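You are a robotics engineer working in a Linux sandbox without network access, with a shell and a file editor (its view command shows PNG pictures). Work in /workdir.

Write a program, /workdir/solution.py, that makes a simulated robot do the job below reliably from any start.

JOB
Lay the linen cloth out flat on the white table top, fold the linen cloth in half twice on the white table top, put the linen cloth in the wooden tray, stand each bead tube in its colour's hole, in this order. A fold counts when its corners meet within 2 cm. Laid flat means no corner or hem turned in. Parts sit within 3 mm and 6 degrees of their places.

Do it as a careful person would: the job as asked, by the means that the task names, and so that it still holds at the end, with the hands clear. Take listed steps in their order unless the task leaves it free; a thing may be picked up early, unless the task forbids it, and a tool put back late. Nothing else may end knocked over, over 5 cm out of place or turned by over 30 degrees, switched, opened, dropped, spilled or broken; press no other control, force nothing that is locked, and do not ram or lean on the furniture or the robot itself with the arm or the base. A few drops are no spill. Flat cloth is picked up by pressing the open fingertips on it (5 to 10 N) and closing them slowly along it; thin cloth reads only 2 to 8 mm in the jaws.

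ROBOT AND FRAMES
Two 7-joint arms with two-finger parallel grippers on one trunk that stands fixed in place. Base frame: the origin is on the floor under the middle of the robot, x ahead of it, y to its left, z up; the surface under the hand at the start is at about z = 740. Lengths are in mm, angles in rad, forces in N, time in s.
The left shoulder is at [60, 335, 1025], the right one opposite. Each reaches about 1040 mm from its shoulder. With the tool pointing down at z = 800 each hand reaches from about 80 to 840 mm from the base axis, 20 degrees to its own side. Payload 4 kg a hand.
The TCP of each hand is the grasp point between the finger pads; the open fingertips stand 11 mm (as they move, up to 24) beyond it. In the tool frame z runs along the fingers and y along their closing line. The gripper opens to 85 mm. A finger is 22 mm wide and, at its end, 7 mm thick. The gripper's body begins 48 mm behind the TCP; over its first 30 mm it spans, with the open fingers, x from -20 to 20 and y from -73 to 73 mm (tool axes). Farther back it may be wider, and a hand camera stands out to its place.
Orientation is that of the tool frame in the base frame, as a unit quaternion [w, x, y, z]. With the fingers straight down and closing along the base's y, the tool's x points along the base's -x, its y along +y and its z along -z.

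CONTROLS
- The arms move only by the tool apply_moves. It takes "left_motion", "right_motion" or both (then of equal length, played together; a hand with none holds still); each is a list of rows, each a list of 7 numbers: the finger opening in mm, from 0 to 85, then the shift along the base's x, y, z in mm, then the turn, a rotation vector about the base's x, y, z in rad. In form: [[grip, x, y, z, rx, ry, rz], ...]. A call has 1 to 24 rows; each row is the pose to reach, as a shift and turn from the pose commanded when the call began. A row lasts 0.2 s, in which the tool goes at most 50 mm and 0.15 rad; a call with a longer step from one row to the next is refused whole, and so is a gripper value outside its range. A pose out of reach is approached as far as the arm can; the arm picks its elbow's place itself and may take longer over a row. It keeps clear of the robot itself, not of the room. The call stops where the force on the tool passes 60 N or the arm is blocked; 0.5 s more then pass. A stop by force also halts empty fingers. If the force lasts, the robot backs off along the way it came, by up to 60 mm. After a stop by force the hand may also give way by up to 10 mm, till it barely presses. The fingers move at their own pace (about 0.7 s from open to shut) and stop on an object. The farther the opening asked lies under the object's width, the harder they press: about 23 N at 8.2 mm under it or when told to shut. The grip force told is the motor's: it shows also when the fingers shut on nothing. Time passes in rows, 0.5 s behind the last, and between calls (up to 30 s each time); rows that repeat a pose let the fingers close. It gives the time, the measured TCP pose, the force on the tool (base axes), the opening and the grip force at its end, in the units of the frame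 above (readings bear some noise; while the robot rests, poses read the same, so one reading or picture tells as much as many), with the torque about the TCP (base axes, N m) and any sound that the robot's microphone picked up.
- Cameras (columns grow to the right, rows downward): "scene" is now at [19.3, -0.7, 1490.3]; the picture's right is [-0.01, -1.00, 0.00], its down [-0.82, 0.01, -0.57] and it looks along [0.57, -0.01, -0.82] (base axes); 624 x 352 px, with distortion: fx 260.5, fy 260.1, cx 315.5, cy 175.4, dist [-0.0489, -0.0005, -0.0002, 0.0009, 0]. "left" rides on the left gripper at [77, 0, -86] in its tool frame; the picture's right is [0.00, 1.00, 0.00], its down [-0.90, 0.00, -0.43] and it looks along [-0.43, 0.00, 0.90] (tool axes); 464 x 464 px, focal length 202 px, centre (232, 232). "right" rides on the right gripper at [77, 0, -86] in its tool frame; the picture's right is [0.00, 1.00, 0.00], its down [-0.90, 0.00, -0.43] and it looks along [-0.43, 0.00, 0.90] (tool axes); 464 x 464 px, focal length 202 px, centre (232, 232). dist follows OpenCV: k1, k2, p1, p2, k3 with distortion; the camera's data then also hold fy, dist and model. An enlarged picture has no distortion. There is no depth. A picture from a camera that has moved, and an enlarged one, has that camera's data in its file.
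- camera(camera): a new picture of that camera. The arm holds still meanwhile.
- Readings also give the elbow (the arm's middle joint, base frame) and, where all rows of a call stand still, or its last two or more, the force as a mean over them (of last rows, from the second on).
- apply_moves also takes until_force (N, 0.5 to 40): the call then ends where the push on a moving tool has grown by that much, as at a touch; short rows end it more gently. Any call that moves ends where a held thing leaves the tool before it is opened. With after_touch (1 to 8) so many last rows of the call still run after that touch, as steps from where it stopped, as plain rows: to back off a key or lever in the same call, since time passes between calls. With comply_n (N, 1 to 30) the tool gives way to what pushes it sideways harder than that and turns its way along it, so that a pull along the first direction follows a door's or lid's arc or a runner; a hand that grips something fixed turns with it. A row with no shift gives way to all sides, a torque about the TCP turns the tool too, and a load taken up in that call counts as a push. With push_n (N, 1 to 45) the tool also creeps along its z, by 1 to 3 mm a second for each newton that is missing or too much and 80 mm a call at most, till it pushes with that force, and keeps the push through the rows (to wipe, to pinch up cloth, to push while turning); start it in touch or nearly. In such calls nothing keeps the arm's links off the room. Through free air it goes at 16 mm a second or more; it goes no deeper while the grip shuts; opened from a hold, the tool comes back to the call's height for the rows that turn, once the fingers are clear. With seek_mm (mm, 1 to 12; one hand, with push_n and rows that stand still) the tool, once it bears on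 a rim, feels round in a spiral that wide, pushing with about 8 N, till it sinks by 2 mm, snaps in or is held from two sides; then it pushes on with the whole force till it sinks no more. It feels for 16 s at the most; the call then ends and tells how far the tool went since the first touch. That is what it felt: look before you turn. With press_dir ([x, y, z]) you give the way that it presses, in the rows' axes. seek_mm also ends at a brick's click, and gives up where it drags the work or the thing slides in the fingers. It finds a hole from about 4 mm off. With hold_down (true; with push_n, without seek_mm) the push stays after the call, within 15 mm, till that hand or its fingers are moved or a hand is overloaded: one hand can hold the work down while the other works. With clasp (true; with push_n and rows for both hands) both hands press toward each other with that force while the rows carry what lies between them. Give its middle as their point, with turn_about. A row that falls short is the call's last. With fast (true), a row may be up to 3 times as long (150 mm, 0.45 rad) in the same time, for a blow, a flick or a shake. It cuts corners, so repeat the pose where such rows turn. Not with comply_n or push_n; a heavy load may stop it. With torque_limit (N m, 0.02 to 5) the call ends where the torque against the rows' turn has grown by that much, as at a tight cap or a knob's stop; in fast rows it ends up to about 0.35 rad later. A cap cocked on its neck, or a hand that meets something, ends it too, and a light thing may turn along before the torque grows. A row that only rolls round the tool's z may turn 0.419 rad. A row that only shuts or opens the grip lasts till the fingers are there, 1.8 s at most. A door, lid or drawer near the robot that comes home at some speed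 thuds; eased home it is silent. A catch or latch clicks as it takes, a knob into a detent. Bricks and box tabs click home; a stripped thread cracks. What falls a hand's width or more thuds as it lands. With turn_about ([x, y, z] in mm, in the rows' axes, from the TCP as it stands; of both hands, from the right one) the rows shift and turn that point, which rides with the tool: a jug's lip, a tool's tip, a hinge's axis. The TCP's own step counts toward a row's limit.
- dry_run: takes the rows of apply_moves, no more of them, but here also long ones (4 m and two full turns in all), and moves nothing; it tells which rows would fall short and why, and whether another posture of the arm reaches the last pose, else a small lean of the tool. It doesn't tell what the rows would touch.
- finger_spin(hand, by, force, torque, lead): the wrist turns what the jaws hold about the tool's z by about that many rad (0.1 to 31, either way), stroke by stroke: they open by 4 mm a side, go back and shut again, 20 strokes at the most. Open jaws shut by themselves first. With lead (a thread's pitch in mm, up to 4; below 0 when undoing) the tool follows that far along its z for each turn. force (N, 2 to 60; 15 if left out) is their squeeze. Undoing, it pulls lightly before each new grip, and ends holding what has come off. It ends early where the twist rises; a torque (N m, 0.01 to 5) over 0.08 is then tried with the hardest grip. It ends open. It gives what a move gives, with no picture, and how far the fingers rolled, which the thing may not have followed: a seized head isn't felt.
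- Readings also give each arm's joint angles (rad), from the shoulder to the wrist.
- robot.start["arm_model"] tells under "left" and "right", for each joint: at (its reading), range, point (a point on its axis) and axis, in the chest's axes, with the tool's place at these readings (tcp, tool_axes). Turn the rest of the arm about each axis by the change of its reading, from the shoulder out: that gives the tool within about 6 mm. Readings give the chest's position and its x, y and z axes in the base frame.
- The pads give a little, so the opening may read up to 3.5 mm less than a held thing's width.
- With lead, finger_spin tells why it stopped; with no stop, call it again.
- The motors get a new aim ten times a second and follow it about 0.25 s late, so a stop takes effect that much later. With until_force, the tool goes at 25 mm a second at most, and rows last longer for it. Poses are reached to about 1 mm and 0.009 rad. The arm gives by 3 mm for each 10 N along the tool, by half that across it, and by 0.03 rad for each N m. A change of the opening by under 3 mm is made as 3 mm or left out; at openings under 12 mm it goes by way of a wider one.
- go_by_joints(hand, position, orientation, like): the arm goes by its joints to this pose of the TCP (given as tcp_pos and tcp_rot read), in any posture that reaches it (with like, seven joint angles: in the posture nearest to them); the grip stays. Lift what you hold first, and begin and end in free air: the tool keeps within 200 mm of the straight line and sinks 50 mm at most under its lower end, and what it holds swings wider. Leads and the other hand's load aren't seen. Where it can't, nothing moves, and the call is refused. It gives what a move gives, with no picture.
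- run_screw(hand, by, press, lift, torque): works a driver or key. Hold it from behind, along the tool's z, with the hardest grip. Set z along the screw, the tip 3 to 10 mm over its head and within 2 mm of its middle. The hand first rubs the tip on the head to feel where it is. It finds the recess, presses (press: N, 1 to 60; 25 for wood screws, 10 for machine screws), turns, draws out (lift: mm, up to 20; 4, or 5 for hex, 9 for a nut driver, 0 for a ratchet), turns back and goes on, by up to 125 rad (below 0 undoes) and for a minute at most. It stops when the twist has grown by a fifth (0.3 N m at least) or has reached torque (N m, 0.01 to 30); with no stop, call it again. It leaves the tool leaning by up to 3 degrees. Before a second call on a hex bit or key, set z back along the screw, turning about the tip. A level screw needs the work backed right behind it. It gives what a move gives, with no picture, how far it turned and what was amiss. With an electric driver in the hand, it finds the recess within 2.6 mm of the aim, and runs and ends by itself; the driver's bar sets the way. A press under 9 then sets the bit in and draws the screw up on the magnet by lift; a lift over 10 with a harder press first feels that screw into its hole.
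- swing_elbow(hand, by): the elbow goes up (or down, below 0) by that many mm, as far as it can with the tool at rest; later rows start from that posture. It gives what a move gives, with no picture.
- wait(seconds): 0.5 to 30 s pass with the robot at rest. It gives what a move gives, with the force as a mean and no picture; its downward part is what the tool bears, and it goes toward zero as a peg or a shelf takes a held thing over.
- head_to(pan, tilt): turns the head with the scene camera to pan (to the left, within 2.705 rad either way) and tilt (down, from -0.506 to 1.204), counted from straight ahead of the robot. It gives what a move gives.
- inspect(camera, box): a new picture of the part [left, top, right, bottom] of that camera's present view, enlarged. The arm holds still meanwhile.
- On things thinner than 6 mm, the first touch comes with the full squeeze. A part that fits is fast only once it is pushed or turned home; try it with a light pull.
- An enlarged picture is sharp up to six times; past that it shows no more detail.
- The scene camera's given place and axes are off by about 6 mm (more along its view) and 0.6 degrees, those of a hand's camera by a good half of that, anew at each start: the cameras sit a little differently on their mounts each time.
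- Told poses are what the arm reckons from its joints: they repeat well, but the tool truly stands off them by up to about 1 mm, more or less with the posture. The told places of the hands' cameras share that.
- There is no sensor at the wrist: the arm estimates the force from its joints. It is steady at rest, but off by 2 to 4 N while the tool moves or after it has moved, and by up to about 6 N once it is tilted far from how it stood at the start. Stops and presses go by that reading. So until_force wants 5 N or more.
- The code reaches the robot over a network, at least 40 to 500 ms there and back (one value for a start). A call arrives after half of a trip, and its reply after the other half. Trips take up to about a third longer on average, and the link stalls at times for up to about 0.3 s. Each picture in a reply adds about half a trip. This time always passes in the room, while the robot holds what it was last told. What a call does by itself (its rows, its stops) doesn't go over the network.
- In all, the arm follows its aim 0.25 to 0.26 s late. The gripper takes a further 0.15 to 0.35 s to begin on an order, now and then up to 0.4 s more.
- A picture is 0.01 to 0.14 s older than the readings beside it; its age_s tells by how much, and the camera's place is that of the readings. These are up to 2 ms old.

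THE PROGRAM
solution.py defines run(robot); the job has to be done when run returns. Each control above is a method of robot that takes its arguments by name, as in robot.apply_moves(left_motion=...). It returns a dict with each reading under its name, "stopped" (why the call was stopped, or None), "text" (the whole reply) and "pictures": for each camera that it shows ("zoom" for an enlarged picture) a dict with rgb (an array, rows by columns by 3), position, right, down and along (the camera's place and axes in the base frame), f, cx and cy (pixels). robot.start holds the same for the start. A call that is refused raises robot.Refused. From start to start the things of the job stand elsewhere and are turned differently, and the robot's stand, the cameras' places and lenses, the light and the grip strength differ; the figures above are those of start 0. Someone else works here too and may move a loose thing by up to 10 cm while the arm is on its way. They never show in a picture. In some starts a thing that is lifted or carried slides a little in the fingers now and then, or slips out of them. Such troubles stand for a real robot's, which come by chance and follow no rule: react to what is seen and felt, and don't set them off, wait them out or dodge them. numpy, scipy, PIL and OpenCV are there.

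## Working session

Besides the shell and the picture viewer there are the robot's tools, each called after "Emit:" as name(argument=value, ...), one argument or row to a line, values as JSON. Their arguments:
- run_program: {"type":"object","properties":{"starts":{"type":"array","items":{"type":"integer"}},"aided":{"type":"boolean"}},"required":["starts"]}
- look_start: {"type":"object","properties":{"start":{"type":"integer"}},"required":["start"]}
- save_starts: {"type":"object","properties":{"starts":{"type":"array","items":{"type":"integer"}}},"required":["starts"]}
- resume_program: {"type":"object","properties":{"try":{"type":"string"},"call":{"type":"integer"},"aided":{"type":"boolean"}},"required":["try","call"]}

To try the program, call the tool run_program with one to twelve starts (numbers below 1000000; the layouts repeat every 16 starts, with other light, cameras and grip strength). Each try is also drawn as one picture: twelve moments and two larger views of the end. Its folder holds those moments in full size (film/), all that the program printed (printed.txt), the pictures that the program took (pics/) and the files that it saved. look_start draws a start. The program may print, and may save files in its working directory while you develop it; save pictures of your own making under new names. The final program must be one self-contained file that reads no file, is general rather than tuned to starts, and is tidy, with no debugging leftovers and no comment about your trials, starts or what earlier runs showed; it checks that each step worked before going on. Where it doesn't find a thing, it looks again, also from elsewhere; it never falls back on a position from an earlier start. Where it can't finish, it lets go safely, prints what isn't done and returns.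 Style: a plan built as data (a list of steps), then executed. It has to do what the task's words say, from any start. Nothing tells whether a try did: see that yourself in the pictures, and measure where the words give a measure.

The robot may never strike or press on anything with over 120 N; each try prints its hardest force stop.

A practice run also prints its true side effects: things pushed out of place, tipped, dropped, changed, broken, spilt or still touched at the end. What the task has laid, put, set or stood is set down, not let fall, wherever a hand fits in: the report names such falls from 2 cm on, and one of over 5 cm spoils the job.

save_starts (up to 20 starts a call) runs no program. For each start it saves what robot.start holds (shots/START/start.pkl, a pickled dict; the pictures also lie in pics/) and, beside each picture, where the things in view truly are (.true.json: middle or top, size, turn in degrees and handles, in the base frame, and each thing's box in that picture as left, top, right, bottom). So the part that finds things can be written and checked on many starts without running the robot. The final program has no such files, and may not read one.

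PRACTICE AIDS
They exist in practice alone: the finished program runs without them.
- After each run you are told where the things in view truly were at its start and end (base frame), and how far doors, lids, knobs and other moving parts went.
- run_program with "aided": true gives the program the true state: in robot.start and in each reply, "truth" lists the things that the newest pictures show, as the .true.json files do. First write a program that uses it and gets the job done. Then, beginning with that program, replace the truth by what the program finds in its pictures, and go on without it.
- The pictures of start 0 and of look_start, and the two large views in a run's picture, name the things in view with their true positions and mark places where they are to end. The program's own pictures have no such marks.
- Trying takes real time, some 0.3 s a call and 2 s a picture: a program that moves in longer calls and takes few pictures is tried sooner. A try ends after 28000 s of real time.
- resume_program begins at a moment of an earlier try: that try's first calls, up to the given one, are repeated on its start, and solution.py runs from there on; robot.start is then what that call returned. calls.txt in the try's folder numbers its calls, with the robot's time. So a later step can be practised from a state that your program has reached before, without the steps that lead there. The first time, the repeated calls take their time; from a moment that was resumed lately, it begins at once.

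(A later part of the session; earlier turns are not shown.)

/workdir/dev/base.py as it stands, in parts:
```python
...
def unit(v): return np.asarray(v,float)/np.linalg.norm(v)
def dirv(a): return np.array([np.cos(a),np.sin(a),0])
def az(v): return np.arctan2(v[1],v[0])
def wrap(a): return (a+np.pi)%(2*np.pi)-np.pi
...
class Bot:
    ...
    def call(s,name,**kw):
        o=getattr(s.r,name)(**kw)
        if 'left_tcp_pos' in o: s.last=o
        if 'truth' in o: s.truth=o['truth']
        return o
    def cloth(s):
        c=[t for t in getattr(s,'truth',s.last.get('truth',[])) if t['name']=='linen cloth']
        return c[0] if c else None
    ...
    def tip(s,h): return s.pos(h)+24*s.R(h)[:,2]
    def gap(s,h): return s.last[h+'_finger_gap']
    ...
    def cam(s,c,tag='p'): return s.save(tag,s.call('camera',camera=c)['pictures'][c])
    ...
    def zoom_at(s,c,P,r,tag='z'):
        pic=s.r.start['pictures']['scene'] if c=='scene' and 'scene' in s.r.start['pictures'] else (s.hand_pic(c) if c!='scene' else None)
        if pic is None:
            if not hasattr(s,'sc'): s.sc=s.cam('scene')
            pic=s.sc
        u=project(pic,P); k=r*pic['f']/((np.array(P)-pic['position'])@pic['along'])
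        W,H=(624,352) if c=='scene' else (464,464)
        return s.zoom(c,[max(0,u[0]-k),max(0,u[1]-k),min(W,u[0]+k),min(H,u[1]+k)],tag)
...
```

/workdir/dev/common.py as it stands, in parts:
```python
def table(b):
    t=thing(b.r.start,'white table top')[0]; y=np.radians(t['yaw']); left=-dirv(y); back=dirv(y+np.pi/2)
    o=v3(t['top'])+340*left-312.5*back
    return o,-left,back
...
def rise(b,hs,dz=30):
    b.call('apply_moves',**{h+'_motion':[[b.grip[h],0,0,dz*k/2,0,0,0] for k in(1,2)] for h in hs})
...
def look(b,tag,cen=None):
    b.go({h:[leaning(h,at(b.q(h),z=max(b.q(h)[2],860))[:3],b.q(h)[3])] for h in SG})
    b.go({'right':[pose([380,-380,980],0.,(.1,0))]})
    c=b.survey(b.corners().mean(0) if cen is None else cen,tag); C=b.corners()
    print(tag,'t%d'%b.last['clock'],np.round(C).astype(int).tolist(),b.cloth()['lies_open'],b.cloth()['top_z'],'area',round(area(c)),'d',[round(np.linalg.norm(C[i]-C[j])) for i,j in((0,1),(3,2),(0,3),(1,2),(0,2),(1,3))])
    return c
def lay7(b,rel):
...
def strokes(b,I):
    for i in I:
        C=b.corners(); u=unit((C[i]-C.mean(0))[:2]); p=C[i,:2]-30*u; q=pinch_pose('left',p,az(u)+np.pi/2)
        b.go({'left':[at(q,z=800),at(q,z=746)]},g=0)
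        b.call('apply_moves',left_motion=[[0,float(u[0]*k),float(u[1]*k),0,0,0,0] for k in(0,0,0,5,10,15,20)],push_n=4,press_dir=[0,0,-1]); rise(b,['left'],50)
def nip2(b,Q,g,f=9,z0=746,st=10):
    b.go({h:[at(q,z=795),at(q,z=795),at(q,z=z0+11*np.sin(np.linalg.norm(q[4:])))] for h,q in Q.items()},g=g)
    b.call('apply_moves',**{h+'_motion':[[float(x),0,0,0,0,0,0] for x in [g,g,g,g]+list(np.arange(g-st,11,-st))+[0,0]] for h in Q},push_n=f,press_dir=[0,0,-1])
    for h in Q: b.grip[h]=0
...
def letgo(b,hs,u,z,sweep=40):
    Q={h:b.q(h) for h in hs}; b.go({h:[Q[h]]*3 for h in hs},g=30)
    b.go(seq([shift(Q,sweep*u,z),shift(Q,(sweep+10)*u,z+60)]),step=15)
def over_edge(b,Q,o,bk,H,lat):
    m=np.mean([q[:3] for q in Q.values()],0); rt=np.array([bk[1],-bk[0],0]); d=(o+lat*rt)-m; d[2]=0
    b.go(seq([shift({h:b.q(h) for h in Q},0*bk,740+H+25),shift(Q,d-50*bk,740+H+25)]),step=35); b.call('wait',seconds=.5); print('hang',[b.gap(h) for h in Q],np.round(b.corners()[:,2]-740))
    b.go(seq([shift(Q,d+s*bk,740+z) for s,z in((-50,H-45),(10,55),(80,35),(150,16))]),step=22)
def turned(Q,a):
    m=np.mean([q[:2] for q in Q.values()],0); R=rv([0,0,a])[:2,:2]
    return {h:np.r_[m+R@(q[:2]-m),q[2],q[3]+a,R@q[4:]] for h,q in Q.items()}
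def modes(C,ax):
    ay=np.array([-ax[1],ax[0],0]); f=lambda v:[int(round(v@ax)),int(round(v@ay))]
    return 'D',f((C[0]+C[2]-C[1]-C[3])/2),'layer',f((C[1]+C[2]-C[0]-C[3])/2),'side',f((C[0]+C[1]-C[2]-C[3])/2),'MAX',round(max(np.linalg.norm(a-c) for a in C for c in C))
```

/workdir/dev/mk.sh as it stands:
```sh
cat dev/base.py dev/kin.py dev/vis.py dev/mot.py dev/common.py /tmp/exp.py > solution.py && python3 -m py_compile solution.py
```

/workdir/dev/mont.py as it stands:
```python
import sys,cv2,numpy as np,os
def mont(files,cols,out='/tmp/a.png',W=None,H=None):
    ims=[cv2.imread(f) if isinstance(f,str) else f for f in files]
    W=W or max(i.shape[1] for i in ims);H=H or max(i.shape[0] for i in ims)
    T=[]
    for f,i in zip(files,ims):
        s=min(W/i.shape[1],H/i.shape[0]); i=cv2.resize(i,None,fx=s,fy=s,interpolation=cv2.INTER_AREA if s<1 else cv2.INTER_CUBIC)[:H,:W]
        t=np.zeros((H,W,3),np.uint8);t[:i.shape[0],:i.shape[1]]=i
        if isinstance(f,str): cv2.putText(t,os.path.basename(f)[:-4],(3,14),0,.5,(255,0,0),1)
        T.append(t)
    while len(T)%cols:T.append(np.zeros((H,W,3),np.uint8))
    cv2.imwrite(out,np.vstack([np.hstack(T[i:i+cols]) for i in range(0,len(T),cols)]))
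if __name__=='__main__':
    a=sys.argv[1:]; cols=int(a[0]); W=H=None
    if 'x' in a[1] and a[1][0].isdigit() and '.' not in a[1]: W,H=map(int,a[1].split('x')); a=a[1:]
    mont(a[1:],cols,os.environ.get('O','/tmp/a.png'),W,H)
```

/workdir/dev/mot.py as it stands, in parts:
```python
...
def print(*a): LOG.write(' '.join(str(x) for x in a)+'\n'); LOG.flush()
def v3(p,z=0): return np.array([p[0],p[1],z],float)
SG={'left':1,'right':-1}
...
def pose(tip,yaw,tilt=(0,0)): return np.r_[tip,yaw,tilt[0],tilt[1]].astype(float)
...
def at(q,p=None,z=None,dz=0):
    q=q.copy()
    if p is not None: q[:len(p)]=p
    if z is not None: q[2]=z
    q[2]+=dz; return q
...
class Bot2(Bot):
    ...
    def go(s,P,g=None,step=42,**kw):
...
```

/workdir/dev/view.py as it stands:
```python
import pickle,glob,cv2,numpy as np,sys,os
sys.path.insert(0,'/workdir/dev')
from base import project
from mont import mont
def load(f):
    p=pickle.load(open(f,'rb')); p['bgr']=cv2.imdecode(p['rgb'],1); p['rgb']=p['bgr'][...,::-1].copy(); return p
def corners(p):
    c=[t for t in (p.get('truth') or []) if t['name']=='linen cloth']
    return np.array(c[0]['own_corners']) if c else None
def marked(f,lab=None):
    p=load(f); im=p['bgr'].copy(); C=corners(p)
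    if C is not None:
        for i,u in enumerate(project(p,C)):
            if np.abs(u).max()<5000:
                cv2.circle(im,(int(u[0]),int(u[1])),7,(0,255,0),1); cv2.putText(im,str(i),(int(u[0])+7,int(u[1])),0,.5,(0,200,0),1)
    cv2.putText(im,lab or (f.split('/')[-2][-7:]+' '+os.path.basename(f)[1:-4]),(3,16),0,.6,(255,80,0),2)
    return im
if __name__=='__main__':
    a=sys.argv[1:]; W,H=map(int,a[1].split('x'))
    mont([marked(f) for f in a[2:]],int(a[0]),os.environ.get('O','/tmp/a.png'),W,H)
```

Emit:
run_program(
  starts=[7,23,39,55,71,87,103,119,135,151,167,183],
  aided=true,
)

```text
start 7: the program ran to its end; ended at 202 s after 70 calls; force stops 0; side effects: none; picture: runs/014_start7/film.png
truly, at the start (base frame, mm): linen cloth middle [562.0, 198.0, 757.0], its own corners [[555.0, 320.0, 741.0], [534.0, 204.0, 743.0], [505.0, 167.0, 741.0], [665.0, 238.0, 741.0]], 31% lying open; white table top top [672.0, 23.0, 740.0], turned -90.0 degrees; wooden tray top [522.0, -59.0, 745.0], turned -122.0 degrees; wooden tray middle [543.0, -72.0, 754.0], turned -122.0 degrees; bead tube middle [769.0, -193.0, 768.0], turned 133.0 degrees; bead tube middle [413.0, -243.0, 768.0], turned -49.0 degrees; bead tube middle [583.0, -264.0, 768.0], turned 102.0 degrees; bead tube middle [692.0, -252.0, 768.0], turned 149.0 degrees; cone holder middle [513.0, 468.0, 774.0], turned -90.0 degrees; tension disc middle [577.0, 468.0, 762.0], turned -90.0 degrees; violet cord cone middle [693.0, 468.0, 813.0], turned -90.0 degrees; tension weight middle [629.0, 468.0, 759.0], turned -90.0 degrees
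truly, at the end (base frame, mm): linen cloth middle [480.0, 222.0, 744.0], its own corners [[402.0, 165.0, 745.0], [410.0, 179.0, 748.0], [417.0, 155.0, 743.0], [402.0, 167.0, 741.0]], 26% lying open; white table top top [672.0, 23.0, 740.0], turned -90.0 degrees; wooden tray top [522.0, -59.0, 745.0], turned -122.0 degrees; wooden tray middle [543.0, -72.0, 754.0], turned -122.0 degrees; bead tube middle [769.0, -193.0, 768.0], turned 133.0 degrees; bead tube middle [413.0, -243.0, 768.0], turned -49.0 degrees; bead tube middle [583.0, -264.0, 768.0], turned 102.0 degrees; bead tube middle [692.0, -252.0, 768.0], turned 149.0 degrees; cone holder middle [513.0, 468.0, 774.0], turned -90.0 degrees

start 23: the program ran to its end; ended at 192 s after 70 calls; force stops 0; side effects: none; picture: runs/014_start23/film.png
truly, at the start (base frame, mm): linen cloth middle [562.0, 198.0, 757.0], its own corners [[555.0, 320.0, 741.0], [534.0, 204.0, 743.0], [505.0, 167.0, 741.0], [665.0, 238.0, 741.0]], 31% lying open; white table top top [672.0, 23.0, 740.0], turned -90.0 degrees; wooden tray top [522.0, -59.0, 745.0], turned -122.0 degrees; wooden tray middle [543.0, -72.0, 754.0], turned -122.0 degrees; bead tube middle [769.0, -193.0, 768.0], turned 133.0 degrees; bead tube middle [413.0, -243.0, 768.0], turned -49.0 degrees; bead tube middle [583.0, -264.0, 768.0], turned 102.0 degrees; bead tube middle [692.0, -252.0, 768.0], turned 149.0 degrees
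truly, at the end (base frame, mm): linen cloth middle [470.0, 217.0, 743.0], its own corners [[386.0, 164.0, 744.0], [404.0, 157.0, 748.0], [411.0, 151.0, 742.0], [411.0, 154.0, 743.0]], 27% lying open; white table top top [672.0, 23.0, 740.0], turned -90.0 degrees; wooden tray top [522.0, -59.0, 745.0], turned -122.0 degrees; wooden tray middle [543.0, -72.0, 754.0], turned -122.0 degrees; bead tube middle [769.0, -193.0, 768.0], turned 133.0 degrees; bead tube middle [413.0, -243.0, 768.0], turned -49.0 degrees; bead tube middle [583.0, -264.0, 768.0], turned 102.0 degrees; bead tube middle [692.0, -252.0, 768.0], turned 149.0 degrees; cone holder middle [513.0, 468.0, 774.0], turned -90.0 degrees

start 39: the program ran to its end; ended at 190 s after 80 calls; force stops 0; side effects: none; picture: runs/014_start39/film.png
truly, at the start (base frame, mm): linen cloth middle [562.0, 198.0, 757.0], its own corners [[555.0, 320.0, 741.0], [534.0, 204.0, 743.0], [505.0, 167.0, 741.0], [665.0, 238.0, 741.0]], 31% lying open; white table top top [672.0, 23.0, 740.0], turned -90.0 degrees; wooden tray top [522.0, -59.0, 745.0], turned -122.0 degrees; wooden tray middle [543.0, -72.0, 754.0], turned -122.0 degrees; bead tube middle [769.0, -193.0, 768.0], turned 133.0 degrees; bead tube middle [413.0, -243.0, 768.0], turned -49.0 degrees; bead tube middle [583.0, -264.0, 768.0], turned 102.0 degrees; bead tube middle [692.0, -252.0, 768.0], turned 149.0 degrees; cone holder middle [513.0, 468.0, 774.0], turned -90.0 degrees; tension disc middle [577.0, 468.0, 762.0], turned -90.0 degrees; violet cord cone middle [693.0, 468.0, 813.0], turned -90.0 degrees; tension weight middle [629.0, 468.0, 759.0], turned -90.0 degrees
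truly, at the end (base frame, mm): linen cloth middle [478.0, 216.0, 744.0], its own corners [[410.0, 140.0, 745.0], [434.0, 151.0, 750.0], [415.0, 159.0, 741.0], [416.0, 143.0, 744.0]], 28% lying open; white table top top [672.0, 23.0, 740.0], turned -90.0 degrees; wooden tray top [522.0, -59.0, 745.0], turned -122.0 degrees; wooden tray middle [543.0, -72.0, 754.0], turned -122.0 degrees; bead tube middle [769.0, -193.0, 768.0], turned 133.0 degrees; bead tube middle [413.0, -243.0, 768.0], turned -49.0 degrees; bead tube middle [583.0, -264.0, 768.0], turned 102.0 degrees; bead tube middle [692.0, -252.0, 768.0], turned 149.0 degrees; cone holder middle [513.0, 468.0, 774.0], turned -90.0 degrees

start 55: the program ran to its end; ended at 182 s after 80 calls; force stops 0; side effects: none; picture: runs/014_start55/film.png
truly, at the start (base frame, mm): linen cloth middle [562.0, 198.0, 757.0], its own corners [[555.0, 320.0, 741.0], [534.0, 204.0, 743.0], [505.0, 167.0, 741.0], [665.0, 238.0, 741.0]], 31% lying open; white table top top [672.0, 23.0, 740.0], turned -90.0 degrees; wooden tray top [522.0, -59.0, 745.0], turned -122.0 degrees; wooden tray middle [543.0, -72.0, 754.0], turned -122.0 degrees; bead tube middle [769.0, -193.0, 768.0], turned 133.0 degrees; bead tube middle [413.0, -243.0, 768.0], turned -49.0 degrees; bead tube middle [583.0, -264.0, 768.0], turned 102.0 degrees; bead tube middle [692.0, -252.0, 768.0], turned 149.0 degrees; cone holder middle [513.0, 468.0, 774.0], turned -90.0 degrees; tension disc middle [577.0, 468.0, 762.0], turned -90.0 degrees; violet cord cone middle [693.0, 468.0, 813.0], turned -90.0 degrees; tension weight middle [629.0, 468.0, 759.0], turned -90.0 degrees; spooler parts board middle [605.0, 508.0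, 757.0], turned -90.0 degrees
truly, at the end (base frame, mm): linen cloth middle [469.0, 209.0, 744.0], its own corners [[384.0, 158.0, 741.0], [403.0, 146.0, 747.0], [412.0, 139.0, 744.0], [413.0, 147.0, 743.0]], 26% lying open; white table top top [672.0, 23.0, 740.0], turned -90.0 degrees; wooden tray top [522.0, -59.0, 745.0], turned -122.0 degrees; wooden tray middle [543.0, -72.0, 754.0], turned -122.0 degrees; bead tube middle [769.0, -193.0, 768.0], turned 133.0 degrees; bead tube middle [413.0, -243.0, 768.0], turned -49.0 degrees; bead tube middle [583.0, -264.0, 768.0], turned 102.0 degrees; bead tube middle [692.0, -252.0, 768.0], turned 149.0 degrees; cone holder middle [513.0, 468.0, 774.0], turned -90.0 degrees

start 71: the program ran to its end; ended at 178 s after 70 calls; force stops 0; side effects: none; picture: runs/014_start71/film.png
truly, at the start (base frame, mm): linen cloth middle [562.0, 198.0, 757.0], its own corners [[555.0, 320.0, 741.0], [534.0, 204.0, 743.0], [505.0, 167.0, 741.0], [665.0, 238.0, 741.0]], 31% lying open; white table top top [672.0, 23.0, 740.0], turned -90.0 degrees; wooden tray top [522.0, -59.0, 745.0], turned -122.0 degrees; wooden tray middle [543.0, -72.0, 754.0], turned -122.0 degrees; bead tube middle [769.0, -193.0, 768.0], turned 133.0 degrees; bead tube middle [413.0, -243.0, 768.0], turned -49.0 degrees; bead tube middle [583.0, -264.0, 768.0], turned 102.0 degrees; bead tube middle [692.0, -252.0, 768.0], turned 149.0 degrees
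truly, at the end (base frame, mm): linen cloth middle [467.0, 205.0, 745.0], its own corners [[385.0, 150.0, 741.0], [406.0, 142.0, 747.0], [420.0, 129.0, 746.0], [387.0, 163.0, 743.0]], 28% lying open; white table top top [672.0, 23.0, 740.0], turned -90.0 degrees; wooden tray top [522.0, -59.0, 745.0], turned -122.0 degrees; wooden tray middle [543.0, -72.0, 754.0], turned -122.0 degrees; bead tube middle [769.0, -193.0, 768.0], turned 133.0 degrees; bead tube middle [413.0, -243.0, 768.0], turned -49.0 degrees; bead tube middle [583.0, -264.0, 768.0], turned 102.0 degrees; bead tube middle [692.0, -252.0, 768.0], turned 149.0 degrees; cone holder middle [513.0, 468.0, 774.0], turned -90.0 degrees

start 87: the program ran to its end; ended at 219 s after 80 calls; force stops 0; side effects: none; picture: runs/014_start87/film.png
truly, at the start (base frame, mm): linen cloth middle [562.0, 198.0, 757.0], its own corners [[555.0, 320.0, 741.0], [534.0, 204.0, 743.0], [505.0, 167.0, 741.0], [665.0, 238.0, 741.0]], 31% lying open; white table top top [672.0, 23.0, 740.0], turned -90.0 degrees; wooden tray top [522.0, -59.0, 745.0], turned -122.0 degrees; wooden tray middle [543.0, -72.0, 754.0], turned -122.0 degrees; bead tube middle [769.0, -193.0, 768.0], turned 133.0 degrees; bead tube middle [413.0, -243.0, 768.0], turned -49.0 degrees; bead tube middle [583.0, -264.0, 768.0], turned 102.0 degrees; bead tube middle [692.0, -252.0, 768.0], turned 149.0 degrees; cone holder middle [513.0, 468.0, 774.0], turned -90.0 degrees; tension disc middle [577.0, 468.0, 762.0], turned -90.0 degrees; violet cord cone middle [693.0, 468.0, 813.0], turned -90.0 degrees; tension weight middle [629.0, 468.0, 759.0], turned -90.0 degrees; spooler parts board middle [605.0, 508.0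, 757.0], turned -90.0 degrees; tension disc middle [511.0, 548.0, 762.0], turned -90.0 degrees
truly, at the end (base frame, mm): linen cloth middle [476.0, 210.0, 748.0], its own corners [[400.0, 154.0, 742.0], [410.0, 151.0, 748.0], [412.0, 156.0, 741.0], [404.0, 165.0, 741.0]], 24% lying open; white table top top [672.0, 23.0, 740.0], turned -90.0 degrees; wooden tray top [522.0, -59.0, 745.0], turned -122.0 degrees; wooden tray middle [543.0, -72.0, 754.0], turned -122.0 degrees; bead tube middle [769.0, -193.0, 768.0], turned 133.0 degrees; bead tube middle [413.0, -243.0, 768.0], turned -49.0 degrees; bead tube middle [583.0, -264.0, 768.0], turned 102.0 degrees; bead tube middle [692.0, -252.0, 768.0], turned 149.0 degrees; cone holder middle [513.0, 468.0, 774.0], turned -90.0 degrees

start 103: the program ran to its end; ended at 175 s after 70 calls; force stops 0; side effects: none; picture: runs/014_start103/film.png
truly, at the start (base frame, mm): linen cloth middle [562.0, 198.0, 757.0], its own corners [[555.0, 320.0, 741.0], [534.0, 204.0, 743.0], [505.0, 167.0, 741.0], [665.0, 238.0, 741.0]], 31% lying open; white table top top [672.0, 23.0, 740.0], turned -90.0 degrees; wooden tray top [522.0, -59.0, 745.0], turned -122.0 degrees; wooden tray middle [543.0, -72.0, 754.0], turned -122.0 degrees; bead tube middle [769.0, -193.0, 768.0], turned 133.0 degrees; bead tube middle [413.0, -243.0, 768.0], turned -49.0 degrees; bead tube middle [583.0, -264.0, 768.0], turned 102.0 degrees; bead tube middle [692.0, -252.0, 768.0], turned 149.0 degrees; cone holder middle [513.0, 468.0, 774.0], turned -90.0 degrees
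truly, at the end (base frame, mm): linen cloth middle [472.0, 217.0, 743.0], its own corners [[390.0, 165.0, 743.0], [408.0, 155.0, 747.0], [409.0, 152.0, 742.0], [405.0, 160.0, 741.0]], 25% lying open; white table top top [672.0, 23.0, 740.0], turned -90.0 degrees; wooden tray top [522.0, -59.0, 745.0], turned -122.0 degrees; wooden tray middle [543.0, -72.0, 754.0], turned -122.0 degrees; bead tube middle [769.0, -193.0, 768.0], turned 133.0 degrees; bead tube middle [413.0, -243.0, 768.0], turned -49.0 degrees; bead tube middle [583.0, -264.0, 768.0], turned 102.0 degrees; bead tube middle [692.0, -252.0, 768.0], turned 149.0 degrees; cone holder middle [513.0, 468.0, 774.0], turned -90.0 degrees

start 119: the program ran to its end; ended at 204 s after 80 calls; force stops 0; side effects: none; picture: runs/014_start119/film.png
truly, at the start (base frame, mm): linen cloth middle [562.0, 198.0, 757.0], its own corners [[555.0, 320.0, 741.0], [534.0, 204.0, 743.0], [505.0, 167.0, 741.0], [665.0, 238.0, 741.0]], 31% lying open; white table top top [672.0, 23.0, 740.0], turned -90.0 degrees; wooden tray top [522.0, -59.0, 745.0], turned -122.0 degrees; wooden tray middle [543.0, -72.0, 754.0], turned -122.0 degrees; bead tube middle [769.0, -193.0, 768.0], turned 133.0 degrees; bead tube middle [413.0, -243.0, 768.0], turned -49.0 degrees; bead tube middle [583.0, -264.0, 768.0], turned 102.0 degrees; bead tube middle [692.0, -252.0, 768.0], turned 149.0 degrees
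truly, at the end (base frame, mm): linen cloth middle [482.0, 222.0, 744.0], its own corners [[412.0, 148.0, 741.0], [422.0, 176.0, 750.0], [417.0, 168.0, 741.0], [409.0, 152.0, 741.0]], 28% lying open; white table top top [672.0, 23.0, 740.0], turned -90.0 degrees; wooden tray top [522.0, -59.0, 745.0], turned -122.0 degrees; wooden tray middle [543.0, -72.0, 754.0], turned -122.0 degrees; bead tube middle [769.0, -193.0, 768.0], turned 133.0 degrees; bead tube middle [413.0, -243.0, 768.0], turned -49.0 degrees; bead tube middle [583.0, -264.0, 768.0], turned 102.0 degrees; bead tube middle [692.0, -252.0, 768.0], turned 149.0 degrees; cone holder middle [513.0, 468.0, 774.0], turned -90.0 degrees

start 135: the program ran to its end; ended at 100 s after 42 calls; force stops 0; side effects: none; picture: runs/014_start135/film.png
truly, at the start (base frame, mm): linen cloth middle [562.0, 198.0, 757.0], its own corners [[555.0, 320.0, 741.0], [534.0, 204.0, 743.0], [505.0, 167.0, 741.0], [665.0, 238.0, 741.0]], 31% lying open; white table top top [672.0, 23.0, 740.0], turned -90.0 degrees; wooden tray top [522.0, -59.0, 745.0], turned -122.0 degrees; wooden tray middle [543.0, -72.0, 754.0], turned -122.0 degrees; bead tube middle [769.0, -193.0, 768.0], turned 133.0 degrees; bead tube middle [413.0, -243.0, 768.0], turned -49.0 degrees; bead tube middle [583.0, -264.0, 768.0], turned 102.0 degrees; bead tube middle [692.0, -252.0, 768.0], turned 149.0 degrees; cone holder middle [513.0, 468.0, 774.0], turned -90.0 degrees; tension disc middle [577.0, 468.0, 762.0], turned -90.0 degrees; violet cord cone middle [693.0, 468.0, 813.0], turned -90.0 degrees; tension weight middle [629.0, 468.0, 759.0], turned -90.0 degrees; spooler parts board middle [605.0,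 508.0, 757.0], turned -90.0 degrees; tension disc middle [511.0, 548.0, 762.0], turned -90.0 degrees; guide mast middle [695.0, 548.0, 835.0], turned -90.0 degrees
truly, at the end (base frame, mm): linen cloth middle [595.0, 195.0, 743.0], its own corners [[734.0, 334.0, 741.0], [463.0, 319.0, 745.0], [465.0, 62.0, 759.0], [720.0, 112.0, 742.0]], 87% lying open; white table top top [672.0, 23.0, 740.0], turned -90.0 degrees; wooden tray top [522.0, -59.0, 745.0], turned -122.0 degrees; wooden tray middle [543.0, -72.0, 754.0], turned -122.0 degrees; bead tube middle [769.0, -193.0, 768.0], turned 133.0 degrees; bead tube middle [413.0, -243.0, 768.0], turned -49.0 degrees; bead tube middle [583.0, -264.0, 768.0], turned 102.0 degrees; bead tube middle [692.0, -252.0, 768.0], turned 149.0 degrees; cone holder middle [513.0, 468.0, 774.0], turned -90.0 degrees; tension disc middle [577.0, 468.0, 762.0], turned -90.0 degrees; violet cord cone middle [693.0, 468.0, 813.0], turned -90.0 degrees; tension weight middle [629.0, 468.0, 759.0], turned -90.0 degrees; spooler parts board middle [605.0, 508.0, 757.0], turned -90.0 degrees; tension disc middle [511.0, 548.0, 762.0], turned -90.0 degrees; guide mast middle [695.0, 548.0, 835.0], turned -90.0 degrees; guide arm middle [604.0, 548.0, 765.0], turned -90.0 degrees

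start 151: the program ran to its end; ended at 165 s after 70 calls; force stops 0; side effects: none; picture: runs/014_start151/film.png
truly, at the start (base frame, mm): linen cloth middle [562.0, 198.0, 757.0], its own corners [[555.0, 319.0, 741.0], [534.0, 204.0, 743.0], [505.0, 166.0, 741.0], [665.0, 237.0, 741.0]], 31% lying open; white table top top [673.0, 23.0, 740.0], turned -90.0 degrees; wooden tray top [522.0, -59.0, 745.0], turned -122.0 degrees; wooden tray middle [543.0, -72.0, 754.0], turned -122.0 degrees; bead tube middle [769.0, -193.0, 768.0], turned 133.0 degrees; bead tube middle [412.0, -244.0, 768.0], turned -49.0 degrees; bead tube middle [582.0, -265.0, 768.0], turned 102.0 degrees; bead tube middle [692.0, -253.0, 768.0], turned 149.0 degrees; cone holder middle [513.0, 468.0, 774.0], turned -90.0 degrees
truly, at the end (base frame, mm): linen cloth middle [471.0, 217.0, 744.0], its own corners [[396.0, 160.0, 754.0], [416.0, 147.0, 760.0], [415.0, 146.0, 746.0], [416.0, 159.0, 741.0]], 27% lying open; white table top top [673.0, 23.0, 740.0], turned -90.0 degrees; wooden tray top [522.0, -59.0, 745.0], turned -122.0 degrees; wooden tray middle [543.0, -72.0, 754.0], turned -122.0 degrees; bead tube middle [769.0, -193.0, 768.0], turned 133.0 degrees; bead tube middle [412.0, -244.0, 768.0], turned -49.0 degrees; bead tube middle [582.0, -265.0, 768.0], turned 102.0 degrees; bead tube middle [692.0, -253.0, 768.0], turned 149.0 degrees; cone holder middle [513.0, 468.0, 774.0], turned -90.0 degrees

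start 167: the program ran to its end; ended at 184 s after 80 calls; force stops 0; side effects: none; picture: runs/014_start167/film.png
truly, at the start (base frame, mm): linen cloth middle [562.0, 198.0, 757.0], its own corners [[555.0, 320.0, 741.0], [534.0, 204.0, 743.0], [505.0, 167.0, 741.0], [665.0, 238.0, 741.0]], 31% lying open; white table top top [672.0, 23.0, 740.0], turned -90.0 degrees; wooden tray top [522.0, -59.0, 745.0], turned -122.0 degrees; wooden tray middle [543.0, -72.0, 754.0], turned -122.0 degrees; bead tube middle [769.0, -193.0, 768.0], turned 133.0 degrees; bead tube middle [413.0, -243.0, 768.0], turned -49.0 degrees; bead tube middle [583.0, -264.0, 768.0], turned 102.0 degrees; bead tube middle [692.0, -252.0, 768.0], turned 149.0 degrees; cone holder middle [513.0, 468.0, 774.0], turned -90.0 degrees; tension disc middle [577.0, 468.0, 762.0], turned -90.0 degrees; violet cord cone middle [693.0, 468.0, 813.0], turned -90.0 degrees; tension weight middle [629.0, 468.0, 759.0], turned -90.0 degrees; spooler parts board middle [605.0, 508.0, 757.0], turned -90.0 degrees; tension disc middle [511.0, 548.0, 762.0], turned -90.0 degrees; guide mast middle [695.0, 548.0, 835.0], turned -90.0 degrees; guide arm middle [604.0, 548.0, 765.0], turned -90.0 degrees
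truly, at the end (base frame, mm): linen cloth middle [464.0, 212.0, 745.0], its own corners [[380.0, 155.0, 741.0], [387.0, 173.0, 747.0], [416.0, 138.0, 745.0], [400.0, 153.0, 741.0]], 26% lying open; white table top top [672.0, 23.0, 740.0], turned -90.0 degrees; wooden tray top [522.0, -59.0, 745.0], turned -122.0 degrees; wooden tray middle [543.0, -72.0, 754.0], turned -122.0 degrees; bead tube middle [769.0, -193.0, 768.0], turned 133.0 degrees; bead tube middle [413.0, -243.0, 768.0], turned -49.0 degrees; bead tube middle [583.0, -264.0, 768.0], turned 102.0 degrees; bead tube middle [692.0, -252.0, 768.0], turned 149.0 degrees; cone holder middle [513.0, 468.0, 774.0], turned -90.0 degrees

start 183: the program ran to its end; ended at 164 s after 70 calls; force stops 0; side effects: none; picture: runs/014_start183/film.png
truly, at the start (base frame, mm): linen cloth middle [562.0, 198.0, 757.0], its own corners [[555.0, 319.0, 741.0], [534.0, 204.0, 743.0], [505.0, 166.0, 741.0], [665.0, 237.0, 741.0]], 31% lying open; white table top top [673.0, 23.0, 740.0], turned -90.0 degrees; wooden tray top [522.0, -59.0, 745.0], turned -122.0 degrees; wooden tray middle [543.0, -72.0, 754.0], turned -122.0 degrees; bead tube middle [769.0, -193.0, 768.0], turned 133.0 degrees; bead tube middle [412.0, -244.0, 768.0], turned -49.0 degrees; bead tube middle [582.0, -265.0, 768.0], turned 102.0 degrees; bead tube middle [692.0, -253.0, 768.0], turned 149.0 degrees; cone holder middle [513.0, 468.0, 774.0], turned -90.0 degrees
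truly, at the end (base frame, mm): linen cloth middle [468.0, 220.0, 745.0], its own corners [[404.0, 145.0, 747.0], [406.0, 172.0, 750.0], [421.0, 147.0, 741.0], [408.0, 149.0, 741.0]], 26% lying open; white table top top [673.0, 23.0, 740.0], turned -90.0 degrees; wooden tray top [522.0, -59.0, 745.0], turned -122.0 degrees; wooden tray middle [543.0, -72.0, 754.0], turned -122.0 degrees; bead tube middle [769.0, -193.0, 768.0], turned 133.0 degrees; bead tube middle [412.0, -244.0, 768.0], turned -49.0 degrees; bead tube middle [582.0, -265.0, 768.0], turned 102.0 degrees; bead tube middle [692.0, -253.0, 768.0], turned 149.0 degrees; cone holder middle [513.0, 468.0, 774.0], turned -90.0 degrees
```

```bash
cd /workdir; S="7 23 39 55 71 87 103 119 151 167 183"; for s in $S; do echo == $s $(head -1 runs/014_start$s/log.txt); grep -E "^(fold1|iron|tent2|width|D |stopped|  SHORT)" runs/014_start$s/log.txt | cut -c1-170 | sed 's/area [0-9]*//' | sed -E 's/^iron t[0-9]+ \[\[.*\]\]/iron/' | tr '\n' ' '; echo; done; python3 dev/view.py 11 172x172 $(for t in fold1 iron tent2 fold2; do for s in $S; do ls runs/014_start$s/d*_$t.pkl; done; done)
```

```text
== 7 48.0 60.0 B
fold1 t136 [[379, 349, 742], [407, 352, 746], [390, 84, 741], [395, 73, 741]] 0.52 753.0  d [28, 12, 276, 269, 265, 279] iron 0.52 753.0  d [28, 12, 276, 269, 265, 279] width -5 138 tent2 [3.6, 4.1] [2.9, 3.6] [-89. -98.  80.  90.]   SHORT left 13 0.05 ['left_joint angles: [0.337, 0.63, 0.422, 1.578, -0.353, 1.002, -1.374]']   SHORT right 14 0.06 ['right_joint angles: [0.396, 1.124, -1.072, 0.918, 0.958, 1.283, 0.387]']   SHORT right 13 0.06 ['right_joint angles: [-1.332, 0.264, -1.41, 1.951, 0.283, 1.121, -0.175]'] D [4, -13] layer [12, 1] side [-4, 11] MAX 25 
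== 23 58.0 60.0 B
fold1 t129 [[414, 359, 745], [423, 353, 749], [410, 80, 741], [411, 83, 741]] 0.5 764.0  d [12, 3, 276, 273, 279, 270] iron 0.5 764.0  d [12, 3, 276, 273, 279, 270] width -5 134 tent2 [3.1, 3.1] [2.9, 3.1] [-98. -93.  95.  91.]   SHORT left 13 0.05 ['left_joint angles: [0.293, 0.621, 0.346, 1.574, -0.298, 0.99, -1.426]']   SHORT right 14 0.06 ['right_joint angles: [0.396, 1.129, -1.077, 0.911, 0.958, 1.292, 0.393]']   SHORT right 14 0.06 ['right_joint angles: [-1.325, 0.248, -1.395, 1.955, 0.271, 1.114, -0.166]'] D [-9, 2] layer [9, -5] side [-16, 8] MAX 28 
== 39 58.0 72.0 A
fold1 t140 [[403, 364, 743], [415, 339, 746], [422, 71, 743], [395, 92, 741]] 0.53 761.0  d [28, 34, 272, 268, 294, 248] iron 0.53 761.0  d [28, 34, 272, 268, 294, 248] width -15 128 tent2 [2.9] [2.9] [-92. -70.  88.  78.] D [-12, 2] layer [12, 14] side [6, -6] MAX 27 
== 55 58.0 60.0 B
fold1 t130 [[404, 356, 742], [404, 347, 746], [411, 74, 742], [413, 82, 741]] 0.47 765.0  d [10, 8, 274, 273, 282, 265] iron 0.47 765.0  d [10, 8, 274, 273, 282, 265] width 0 134 tent2 [4.0, 10.4] [3.2, 10.0] [-107.  -99.   99.   92.]   SHORT left 14 0.06 ['left_joint angles: [0.237, 0.618, 0.265, 1.567, -0.26, 0.99, -1.447]']   SHORT right 13 0.07 ['right_joint angles: [0.393, 1.124, -1.072, 0.925, 0.955, 1.272, 0.38]']   SHORT right 13 0.07 ['right_joint angles: [-1.29, 0.274, -1.386, 1.939, 0.293, 1.14, -0.188]'] D [-10, 2] layer [9, -10] side [-19, 9] MAX 34 
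== 71 48.0 60.0 A
fold1 t125 [[415, 367, 741], [417, 356, 746], [392, 85, 741], [397, 91, 741]] 0.48 763.0  d [12, 8, 277, 272, 283, 266] iron 0.5 764.0  d [12, 6, 278, 271, 282, 267] width 1 138 tent2 [3.6] [2.7] [-112.  -99.   94.   91.] D [6, -13] layer [27, -21] side [-8, 0] MAX 47 
== 87 58.0 72.0 B
fold1 t155 [[409, 348, 742], [409, 340, 746], [417, 67, 741], [420, 72, 741]] 0.47 759.0  d [9, 6, 276, 273, 281, 268] iron 0.47 759.0  d [9, 6, 276, 273, 281, 268] width -3 126 tent2 [5.9, 3.1] [2.8, 3.1] [-82. -67.  82.  91.]   SHORT left 16 0.06 ['left_joint angles: [0.26, 0.63, 0.295, 1.55, -0.276, 0.997, -1.447]']   SHORT right 15 0.08 ['right_joint angles: [0.372, 1.136, -1.117, 0.942, 1.004, 1.257, 0.367]']   SHORT right 16 0.08 ['right_joint angles: [-1.306, 0.333, -1.463, 1.944, 0.36, 1.161, -0.271]'] D [-1, -3] layer [9, -6] side [-3, -8] MAX 17 
== 103 58.0 60.0 B
fold1 t120 [[407, 352, 743], [407, 342, 746], [405, 73, 742], [406, 78, 741]] 0.48 757.0  d [10, 5, 274, 269, 279, 264] iron 0.48 757.0  d [10, 5, 274, 269, 279, 264] width 1 127 tent2 [3.7, 3.7] [3.7, 3.1] [-105.  -88.   94.   93.]   SHORT left 18 0.07 ['left_joint angles: [0.281, 0.618, 0.335, 1.58, -0.312, 0.981, -1.401]']   SHORT right 16 0.09 ['right_joint angles: [0.393, 1.114, -1.044, 0.922, 0.913, 1.248, 0.401]']   SHORT right 16 0.09 ['right_joint angles: [-1.213, 0.234, -1.274, 1.939, 0.244, 1.133, -0.141]'] D [-7, 1] layer [11, -9] side [-8, 4] MAX 23 
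== 119 48.0 72.0 B
fold1 t147 [[389, 340, 742], [412, 343, 749], [402, 72, 741], [411, 65, 741]] 0.47 766.0  d [24, 11, 276, 271, 268, 278] iron 0.53 763.0  d [31, 15, 276, 266, 271, 273] width -14 135 tent2 [4.0, 3.6] [3.2, 3.2] [-83. -83.  89.  85.]   SHORT left 10 0.03 ['left_joint angles: [0.291, 0.635, 0.344, 1.545, -0.281, 1.007, -1.438]']   SHORT right 10 0.05 ['right_joint angles: [0.405, 1.141, -1.093, 0.89, 0.988, 1.314, 0.393]']   SHORT right 10 0.04 ['right_joint angles: [-1.381, 0.337, -1.525, 1.96, 0.377, 1.133, -0.281]'] D [-1, -6] layer [9, 22] side [4, 2] MAX 31 
== 151 58.0 60.0 A
fold1 t120 [[403, 349, 743], [392, 336, 748], [413, 66, 751], [421, 78, 748]] 0.5 759.0  d [18, 15, 272, 271, 283, 260] iron 0.5 759.0  d [18, 15, 272, 271, 283, 260] width -12 125 tent2 [4.8] [2.4] [-104.  -89.   89.   81.] D [-10, 0] layer [10, -13] side [-10, 1] MAX 25 
== 167 58.0 60.0 B
fold1 t131 [[406, 351, 741], [405, 342, 747], [409, 72, 741], [412, 74, 741]] 0.49 763.0  d [11, 4, 277, 270, 279, 268] iron 0.49 765.0  d [14, 3, 276, 265, 274, 267] width -4 132 tent2 [3.6, 3.6] [3.2, 3.2] [-109.  -97.   95.   94.]   SHORT left 14 0.06 ['left_joint angles: [0.274, 0.623, 0.323, 1.569, -0.293, 0.995, -1.421]']   SHORT right 15 0.07 ['right_joint angles: [0.384, 1.147, -1.134, 0.918, 1.012, 1.306, 0.368]']   SHORT right 15 0.07 ['right_joint angles: [-1.323, 0.354, -1.503, 1.95, 0.391, 1.162, -0.321]'] D [4, -16] layer [12, 2] side [-24, 18] MAX 45 
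== 183 48.0 60.0 A
fold1 t116 [[401, 362, 744], [405, 354, 747], [392, 82, 745], [393, 86, 743]] 0.5 765.0  d [9, 5, 276, 272, 280, 268] iron 0.51 762.0  d [21, 4, 275, 267, 272, 270] width -12 127 tent2 [4.8] [2.4] [-86. -85.  83.  85.] D [6, -14] layer [8, 12] side [-10, 10] MAX 31 
```

View /tmp/a.png

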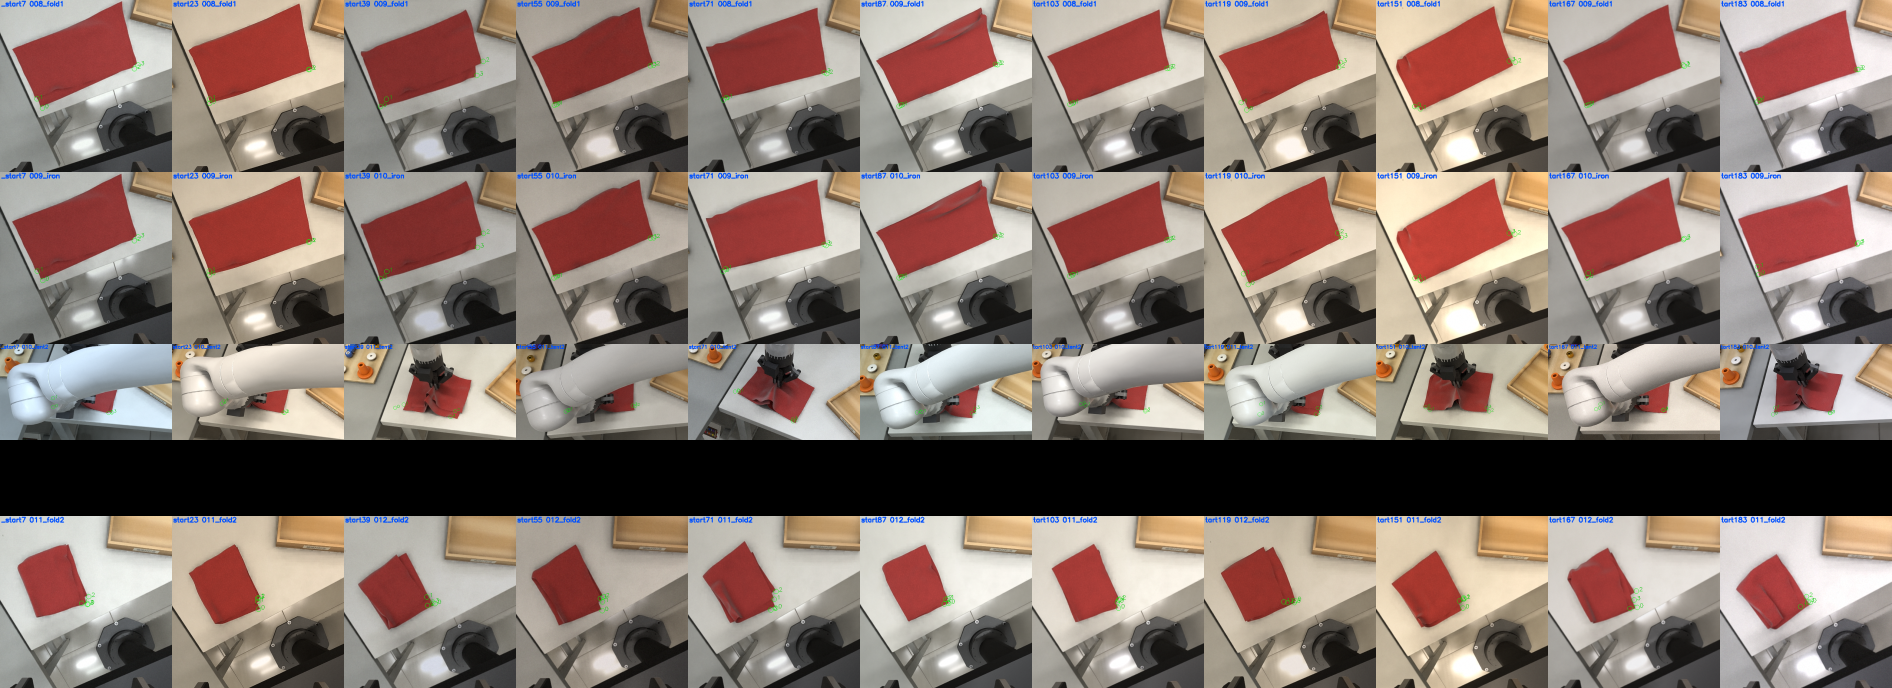

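```bash
cd /workdir && python3 - <<'E'
import re,ast,numpy as np
for s in "7 23 39 55 71 87 103 119 151 167 183".split():
    L=open(f'runs/014_start{s}/log.txt').read().split('\n')
    t=[l for l in L if l.startswith('tent ')][0]; f=[l for l in L if l.startswith('fold1')][0]; fl=[l for l in L if l.startswith('flat')][-1]
    C=np.array(ast.literal_eval(re.search(r'\[\[.*?\]\]',f).group()))
    print(s,L[0],t[5:70],'|',(C[1]-C[0])[:2],(C[2]-C[3])[:2],fl.split(']]')[1][:11],fl.split(' d ')[1])
E
```

```text
7 48.0 60.0 B [1.9, 2.4] [1.9, 2.4] [ 120.  -89. -105.  107.] [-2.3 -0.8  0.5] | [28  3] [-5 11]  0.98 749.0 [272, 273, 272, 271, 393, 376]
23 58.0 60.0 B [2.4, 1.9] [2.4, 1.9] [110. -87. -87.  89.] [-0.8 -5.1  0.7] | [ 9 -6] [-1 -3]  0.97 748.0 [269, 274, 275, 270, 392, 377]
39 58.0 72.0 A [3.2, 4.0] [2.2, 2.2] [107. -83. -78.  96.] [-0.1 -0.5 -0.1] | [ 12 -25] [ 27 -21]  0.91 756.0 [272, 242, 266, 265, 388, 350]
55 58.0 60.0 B [2.9, 3.2] [2.9, 2.9] [ 91. -91. -93.  92.] [-0.9  0.5  1.6] | [ 0 -9] [-2 -8]  0.91 759.0 [269, 259, 263, 267, 382, 366]
71 48.0 60.0 A [3.1, 2.3] [2.7, 2.3] [ 109.  -90. -104.  106.] [ 0.3  0.  -1.1] | [  2 -11] [-5 -6]  0.96 748.0 [272, 272, 274, 271, 392, 378]
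87 58.0 72.0 B [2.8, 2.5] [2.8, 2.5] [ 92. -90. -85.  92.] [ 0.2 -1.3  0.6] | [ 0 -8] [-3 -5]  0.96 749.0 [272, 271, 274, 268, 392, 376]
103 58.0 60.0 B [2.7, 2.7] [2.7, 2.7] [ 94. -89. -88.  92.] [ 0.4 -2.1  0.1] | [  0 -10] [-1 -5]  0.96 749.0 [273, 272, 273, 269, 393, 376]
119 48.0 72.0 B [2.2, 2.5] [2.2, 2.5] [117. -88. -95.  93.] [ 0.6 -1.7  0.3] | [23  3] [-9  7]  0.93 749.0 [262, 271, 274, 268, 388, 373]
151 58.0 60.0 A [2.4, 2.0] [2.4, 2.0] [  92. -103.  -93.   86.] [-2.  -1.2 -0.3] | [-11 -13] [ -8 -12]  0.97 749.0 [269, 268, 268, 267, 391, 367]
167 58.0 60.0 B [2.5, 2.1] [2.5, 2.1] [ 92. -92. -90.  90.] [ 0.6 -2.   0.4] | [-1 -9] [-3 -2]  0.96 749.0 [272, 276, 275, 263, 390, 378]
183 48.0 60.0 A [7.6, 2.0] [2.4, 2.0] [ 110.  -94. -105.  102.] [-0.6  0.7 -2.3] | [ 4 -8] [-1 -4]  0.97 752.0 [271, 270, 271, 270, 392, 375]
```

```bash
cd /workdir && cat >> dev/common.py <<'E'
def press_open(b,hs,g,f,d=np.zeros(3)):
    b.call('apply_moves',**{h+'_motion':[[float(x),float(d[0]*x/2),float(d[1]*x/2),0,0,0,0] for x in [0,0,0]+list(np.linspace(14,g,int(g/11)))+[g,g]] for h in hs},push_n=f,press_dir=[0,0,-1])
    for h in hs: b.grip[h]=g
    rise(b,hs,50)
def fold1(b,g=64,f=12,ins=18):
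    o,rt,bk=table(b)
    for k in range(3):
        C=b.corners(); C[:,2]=740
        mid=C.mean(0); w=unit(unit(C[2]-C[0])+unit(C[3]-C[1])); half=((C[2]+C[3]-C[0]-C[1])@w)/4
        Q={'left':pose(mid-(half-ins)*w,az(-w)),'right':pose(mid+(half-ins)*w,az(-w))}; u=np.array([-w[1],w[0],0])
        b.go({h:[at(Q[h],z=880 if k==0 else 795)] for h in SG},g=g); nip2(b,Q,g,f); gs=[b.gap(h) for h in SG]; rise(b,SG)
        Q={h:at(Q[h],Q[h][:2]-SG[h]*3*w[:2]) for h in SG}; b.go({h:[at(Q[h],z=792)] for h in SG},step=15); b.cam('left','tent'); b.cam('scene')
        d=(b.corners()-mid)@u; print('tent',gs,[b.gap(h) for h in SG],np.round(d))
        if max(abs(d[0]+d[1]),abs(d[2]+d[3]))<13 or k==2: break
        b.go({h:[at(Q[h],z=748)] for h in SG},step=12); press_open(b,list(SG),g+16,6); b.cam('left','reopen'); b.cam('scene')
    Q=turned(Q,wrap(az(rt)-az(w))); over_edge(b,Q,o,bk,137-g/2,150); letgo(b,SG,bk,752,g/2+10); return look(b,'fold1')
E
cat > /tmp/exp.py <<'E'
def run(robot):
    b=Bot2(robot); rng=np.random.default_rng(int(robot.start['pictures']['scene']['rgb'].astype(int).sum())+5)
    g=float(rng.choice([50,64])); f=13.; ov=float(rng.choice([4,12])); y=float(rng.choice([35,60])); print(g,ov,y)
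    lay7(b,'low'); b.go({'right':[pose([380,-380,980],0.,(.1,0))]}); b.cam('left'); strokes(b,(0,3)); look(b,'flat'); o,rt,bk=table(b)
    if b.cloth()['lies_open']<.94: strokes(b,(3,0)); look(b,'flat2')
    if b.cloth()['lies_open']<.9: return
    c=fold1(b); h='left'
    C=b.corners(); C[:,2]=740; ml,mr=(C[0]+C[1])/2,(C[2]+C[3])/2; w=unit(mr-ml); u=np.array([-w[1],w[0],0]); a=g/2+ov
    q=pose(mr-a*w+y*u,az(u)); b.go({h:[at(q,z=830)]},g=g); nip2(b,{h:q},g,f,749); gs=b.gap(h); rise(b,[h]); b.go({h:[at(q,z=785)]},step=15); b.cam('left','tent2')
    print('tent2',gs,b.gap(h),np.round(b.corners()-b.tip(h))[2:].tolist())
    Lm=273-a-g/2; P=lambda s,z,t=150:pose(v3(o+t*rt+s*bk,z),az(rt))
    b.go({h:[at(q,q[:2]-40*w[:2],z=880),at(q,q[:2]-80*w[:2],z=740+Lm+30),P(-50,740+Lm+30)]},step=35)
    b.go({'right':[pose([330,-100,930],1.2,.5*dirv(1.2))]}); b.zoom_at('right',b.tip(h)-[0,0,80],190,'hang2')
    b.go({h:[P(-50,740+Lm-60),P(10,740+Lm-90),P(100,740+90),P(175,740+75)]},step=22); b.cam('left'); C=b.corners(); print('dragged',np.round(C).tolist())
    s=175+25-((C[0]+C[1])/2-o)@bk; b.go({h:[P(s,740+75)]},step=15); b.zoom_at('right',b.tip(h)-[60,0,50],150,'half')
    for k,(back,z) in enumerate(((35,50),(8,24),(0,10))):
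        b.cam('left'); C=b.corners(); m=(C[0]+C[1])/2; tgt=m+(a+g/2+back)*bk+y*rt; print('aim',np.round(C).tolist())
        b.go({h:[pose(v3(tgt,740+z+4),az(rt))]},step=12)
    b.zoom_at('right',b.tip(h),120,'down'); print('down',np.round(b.corners()).tolist())
    press_open(b,[h],g+6,6,-bk); c=look(b,'fold2'); print(*modes(b.corners(),bk))
E
sh dev/mk.sh
```

```text
(no output)
```

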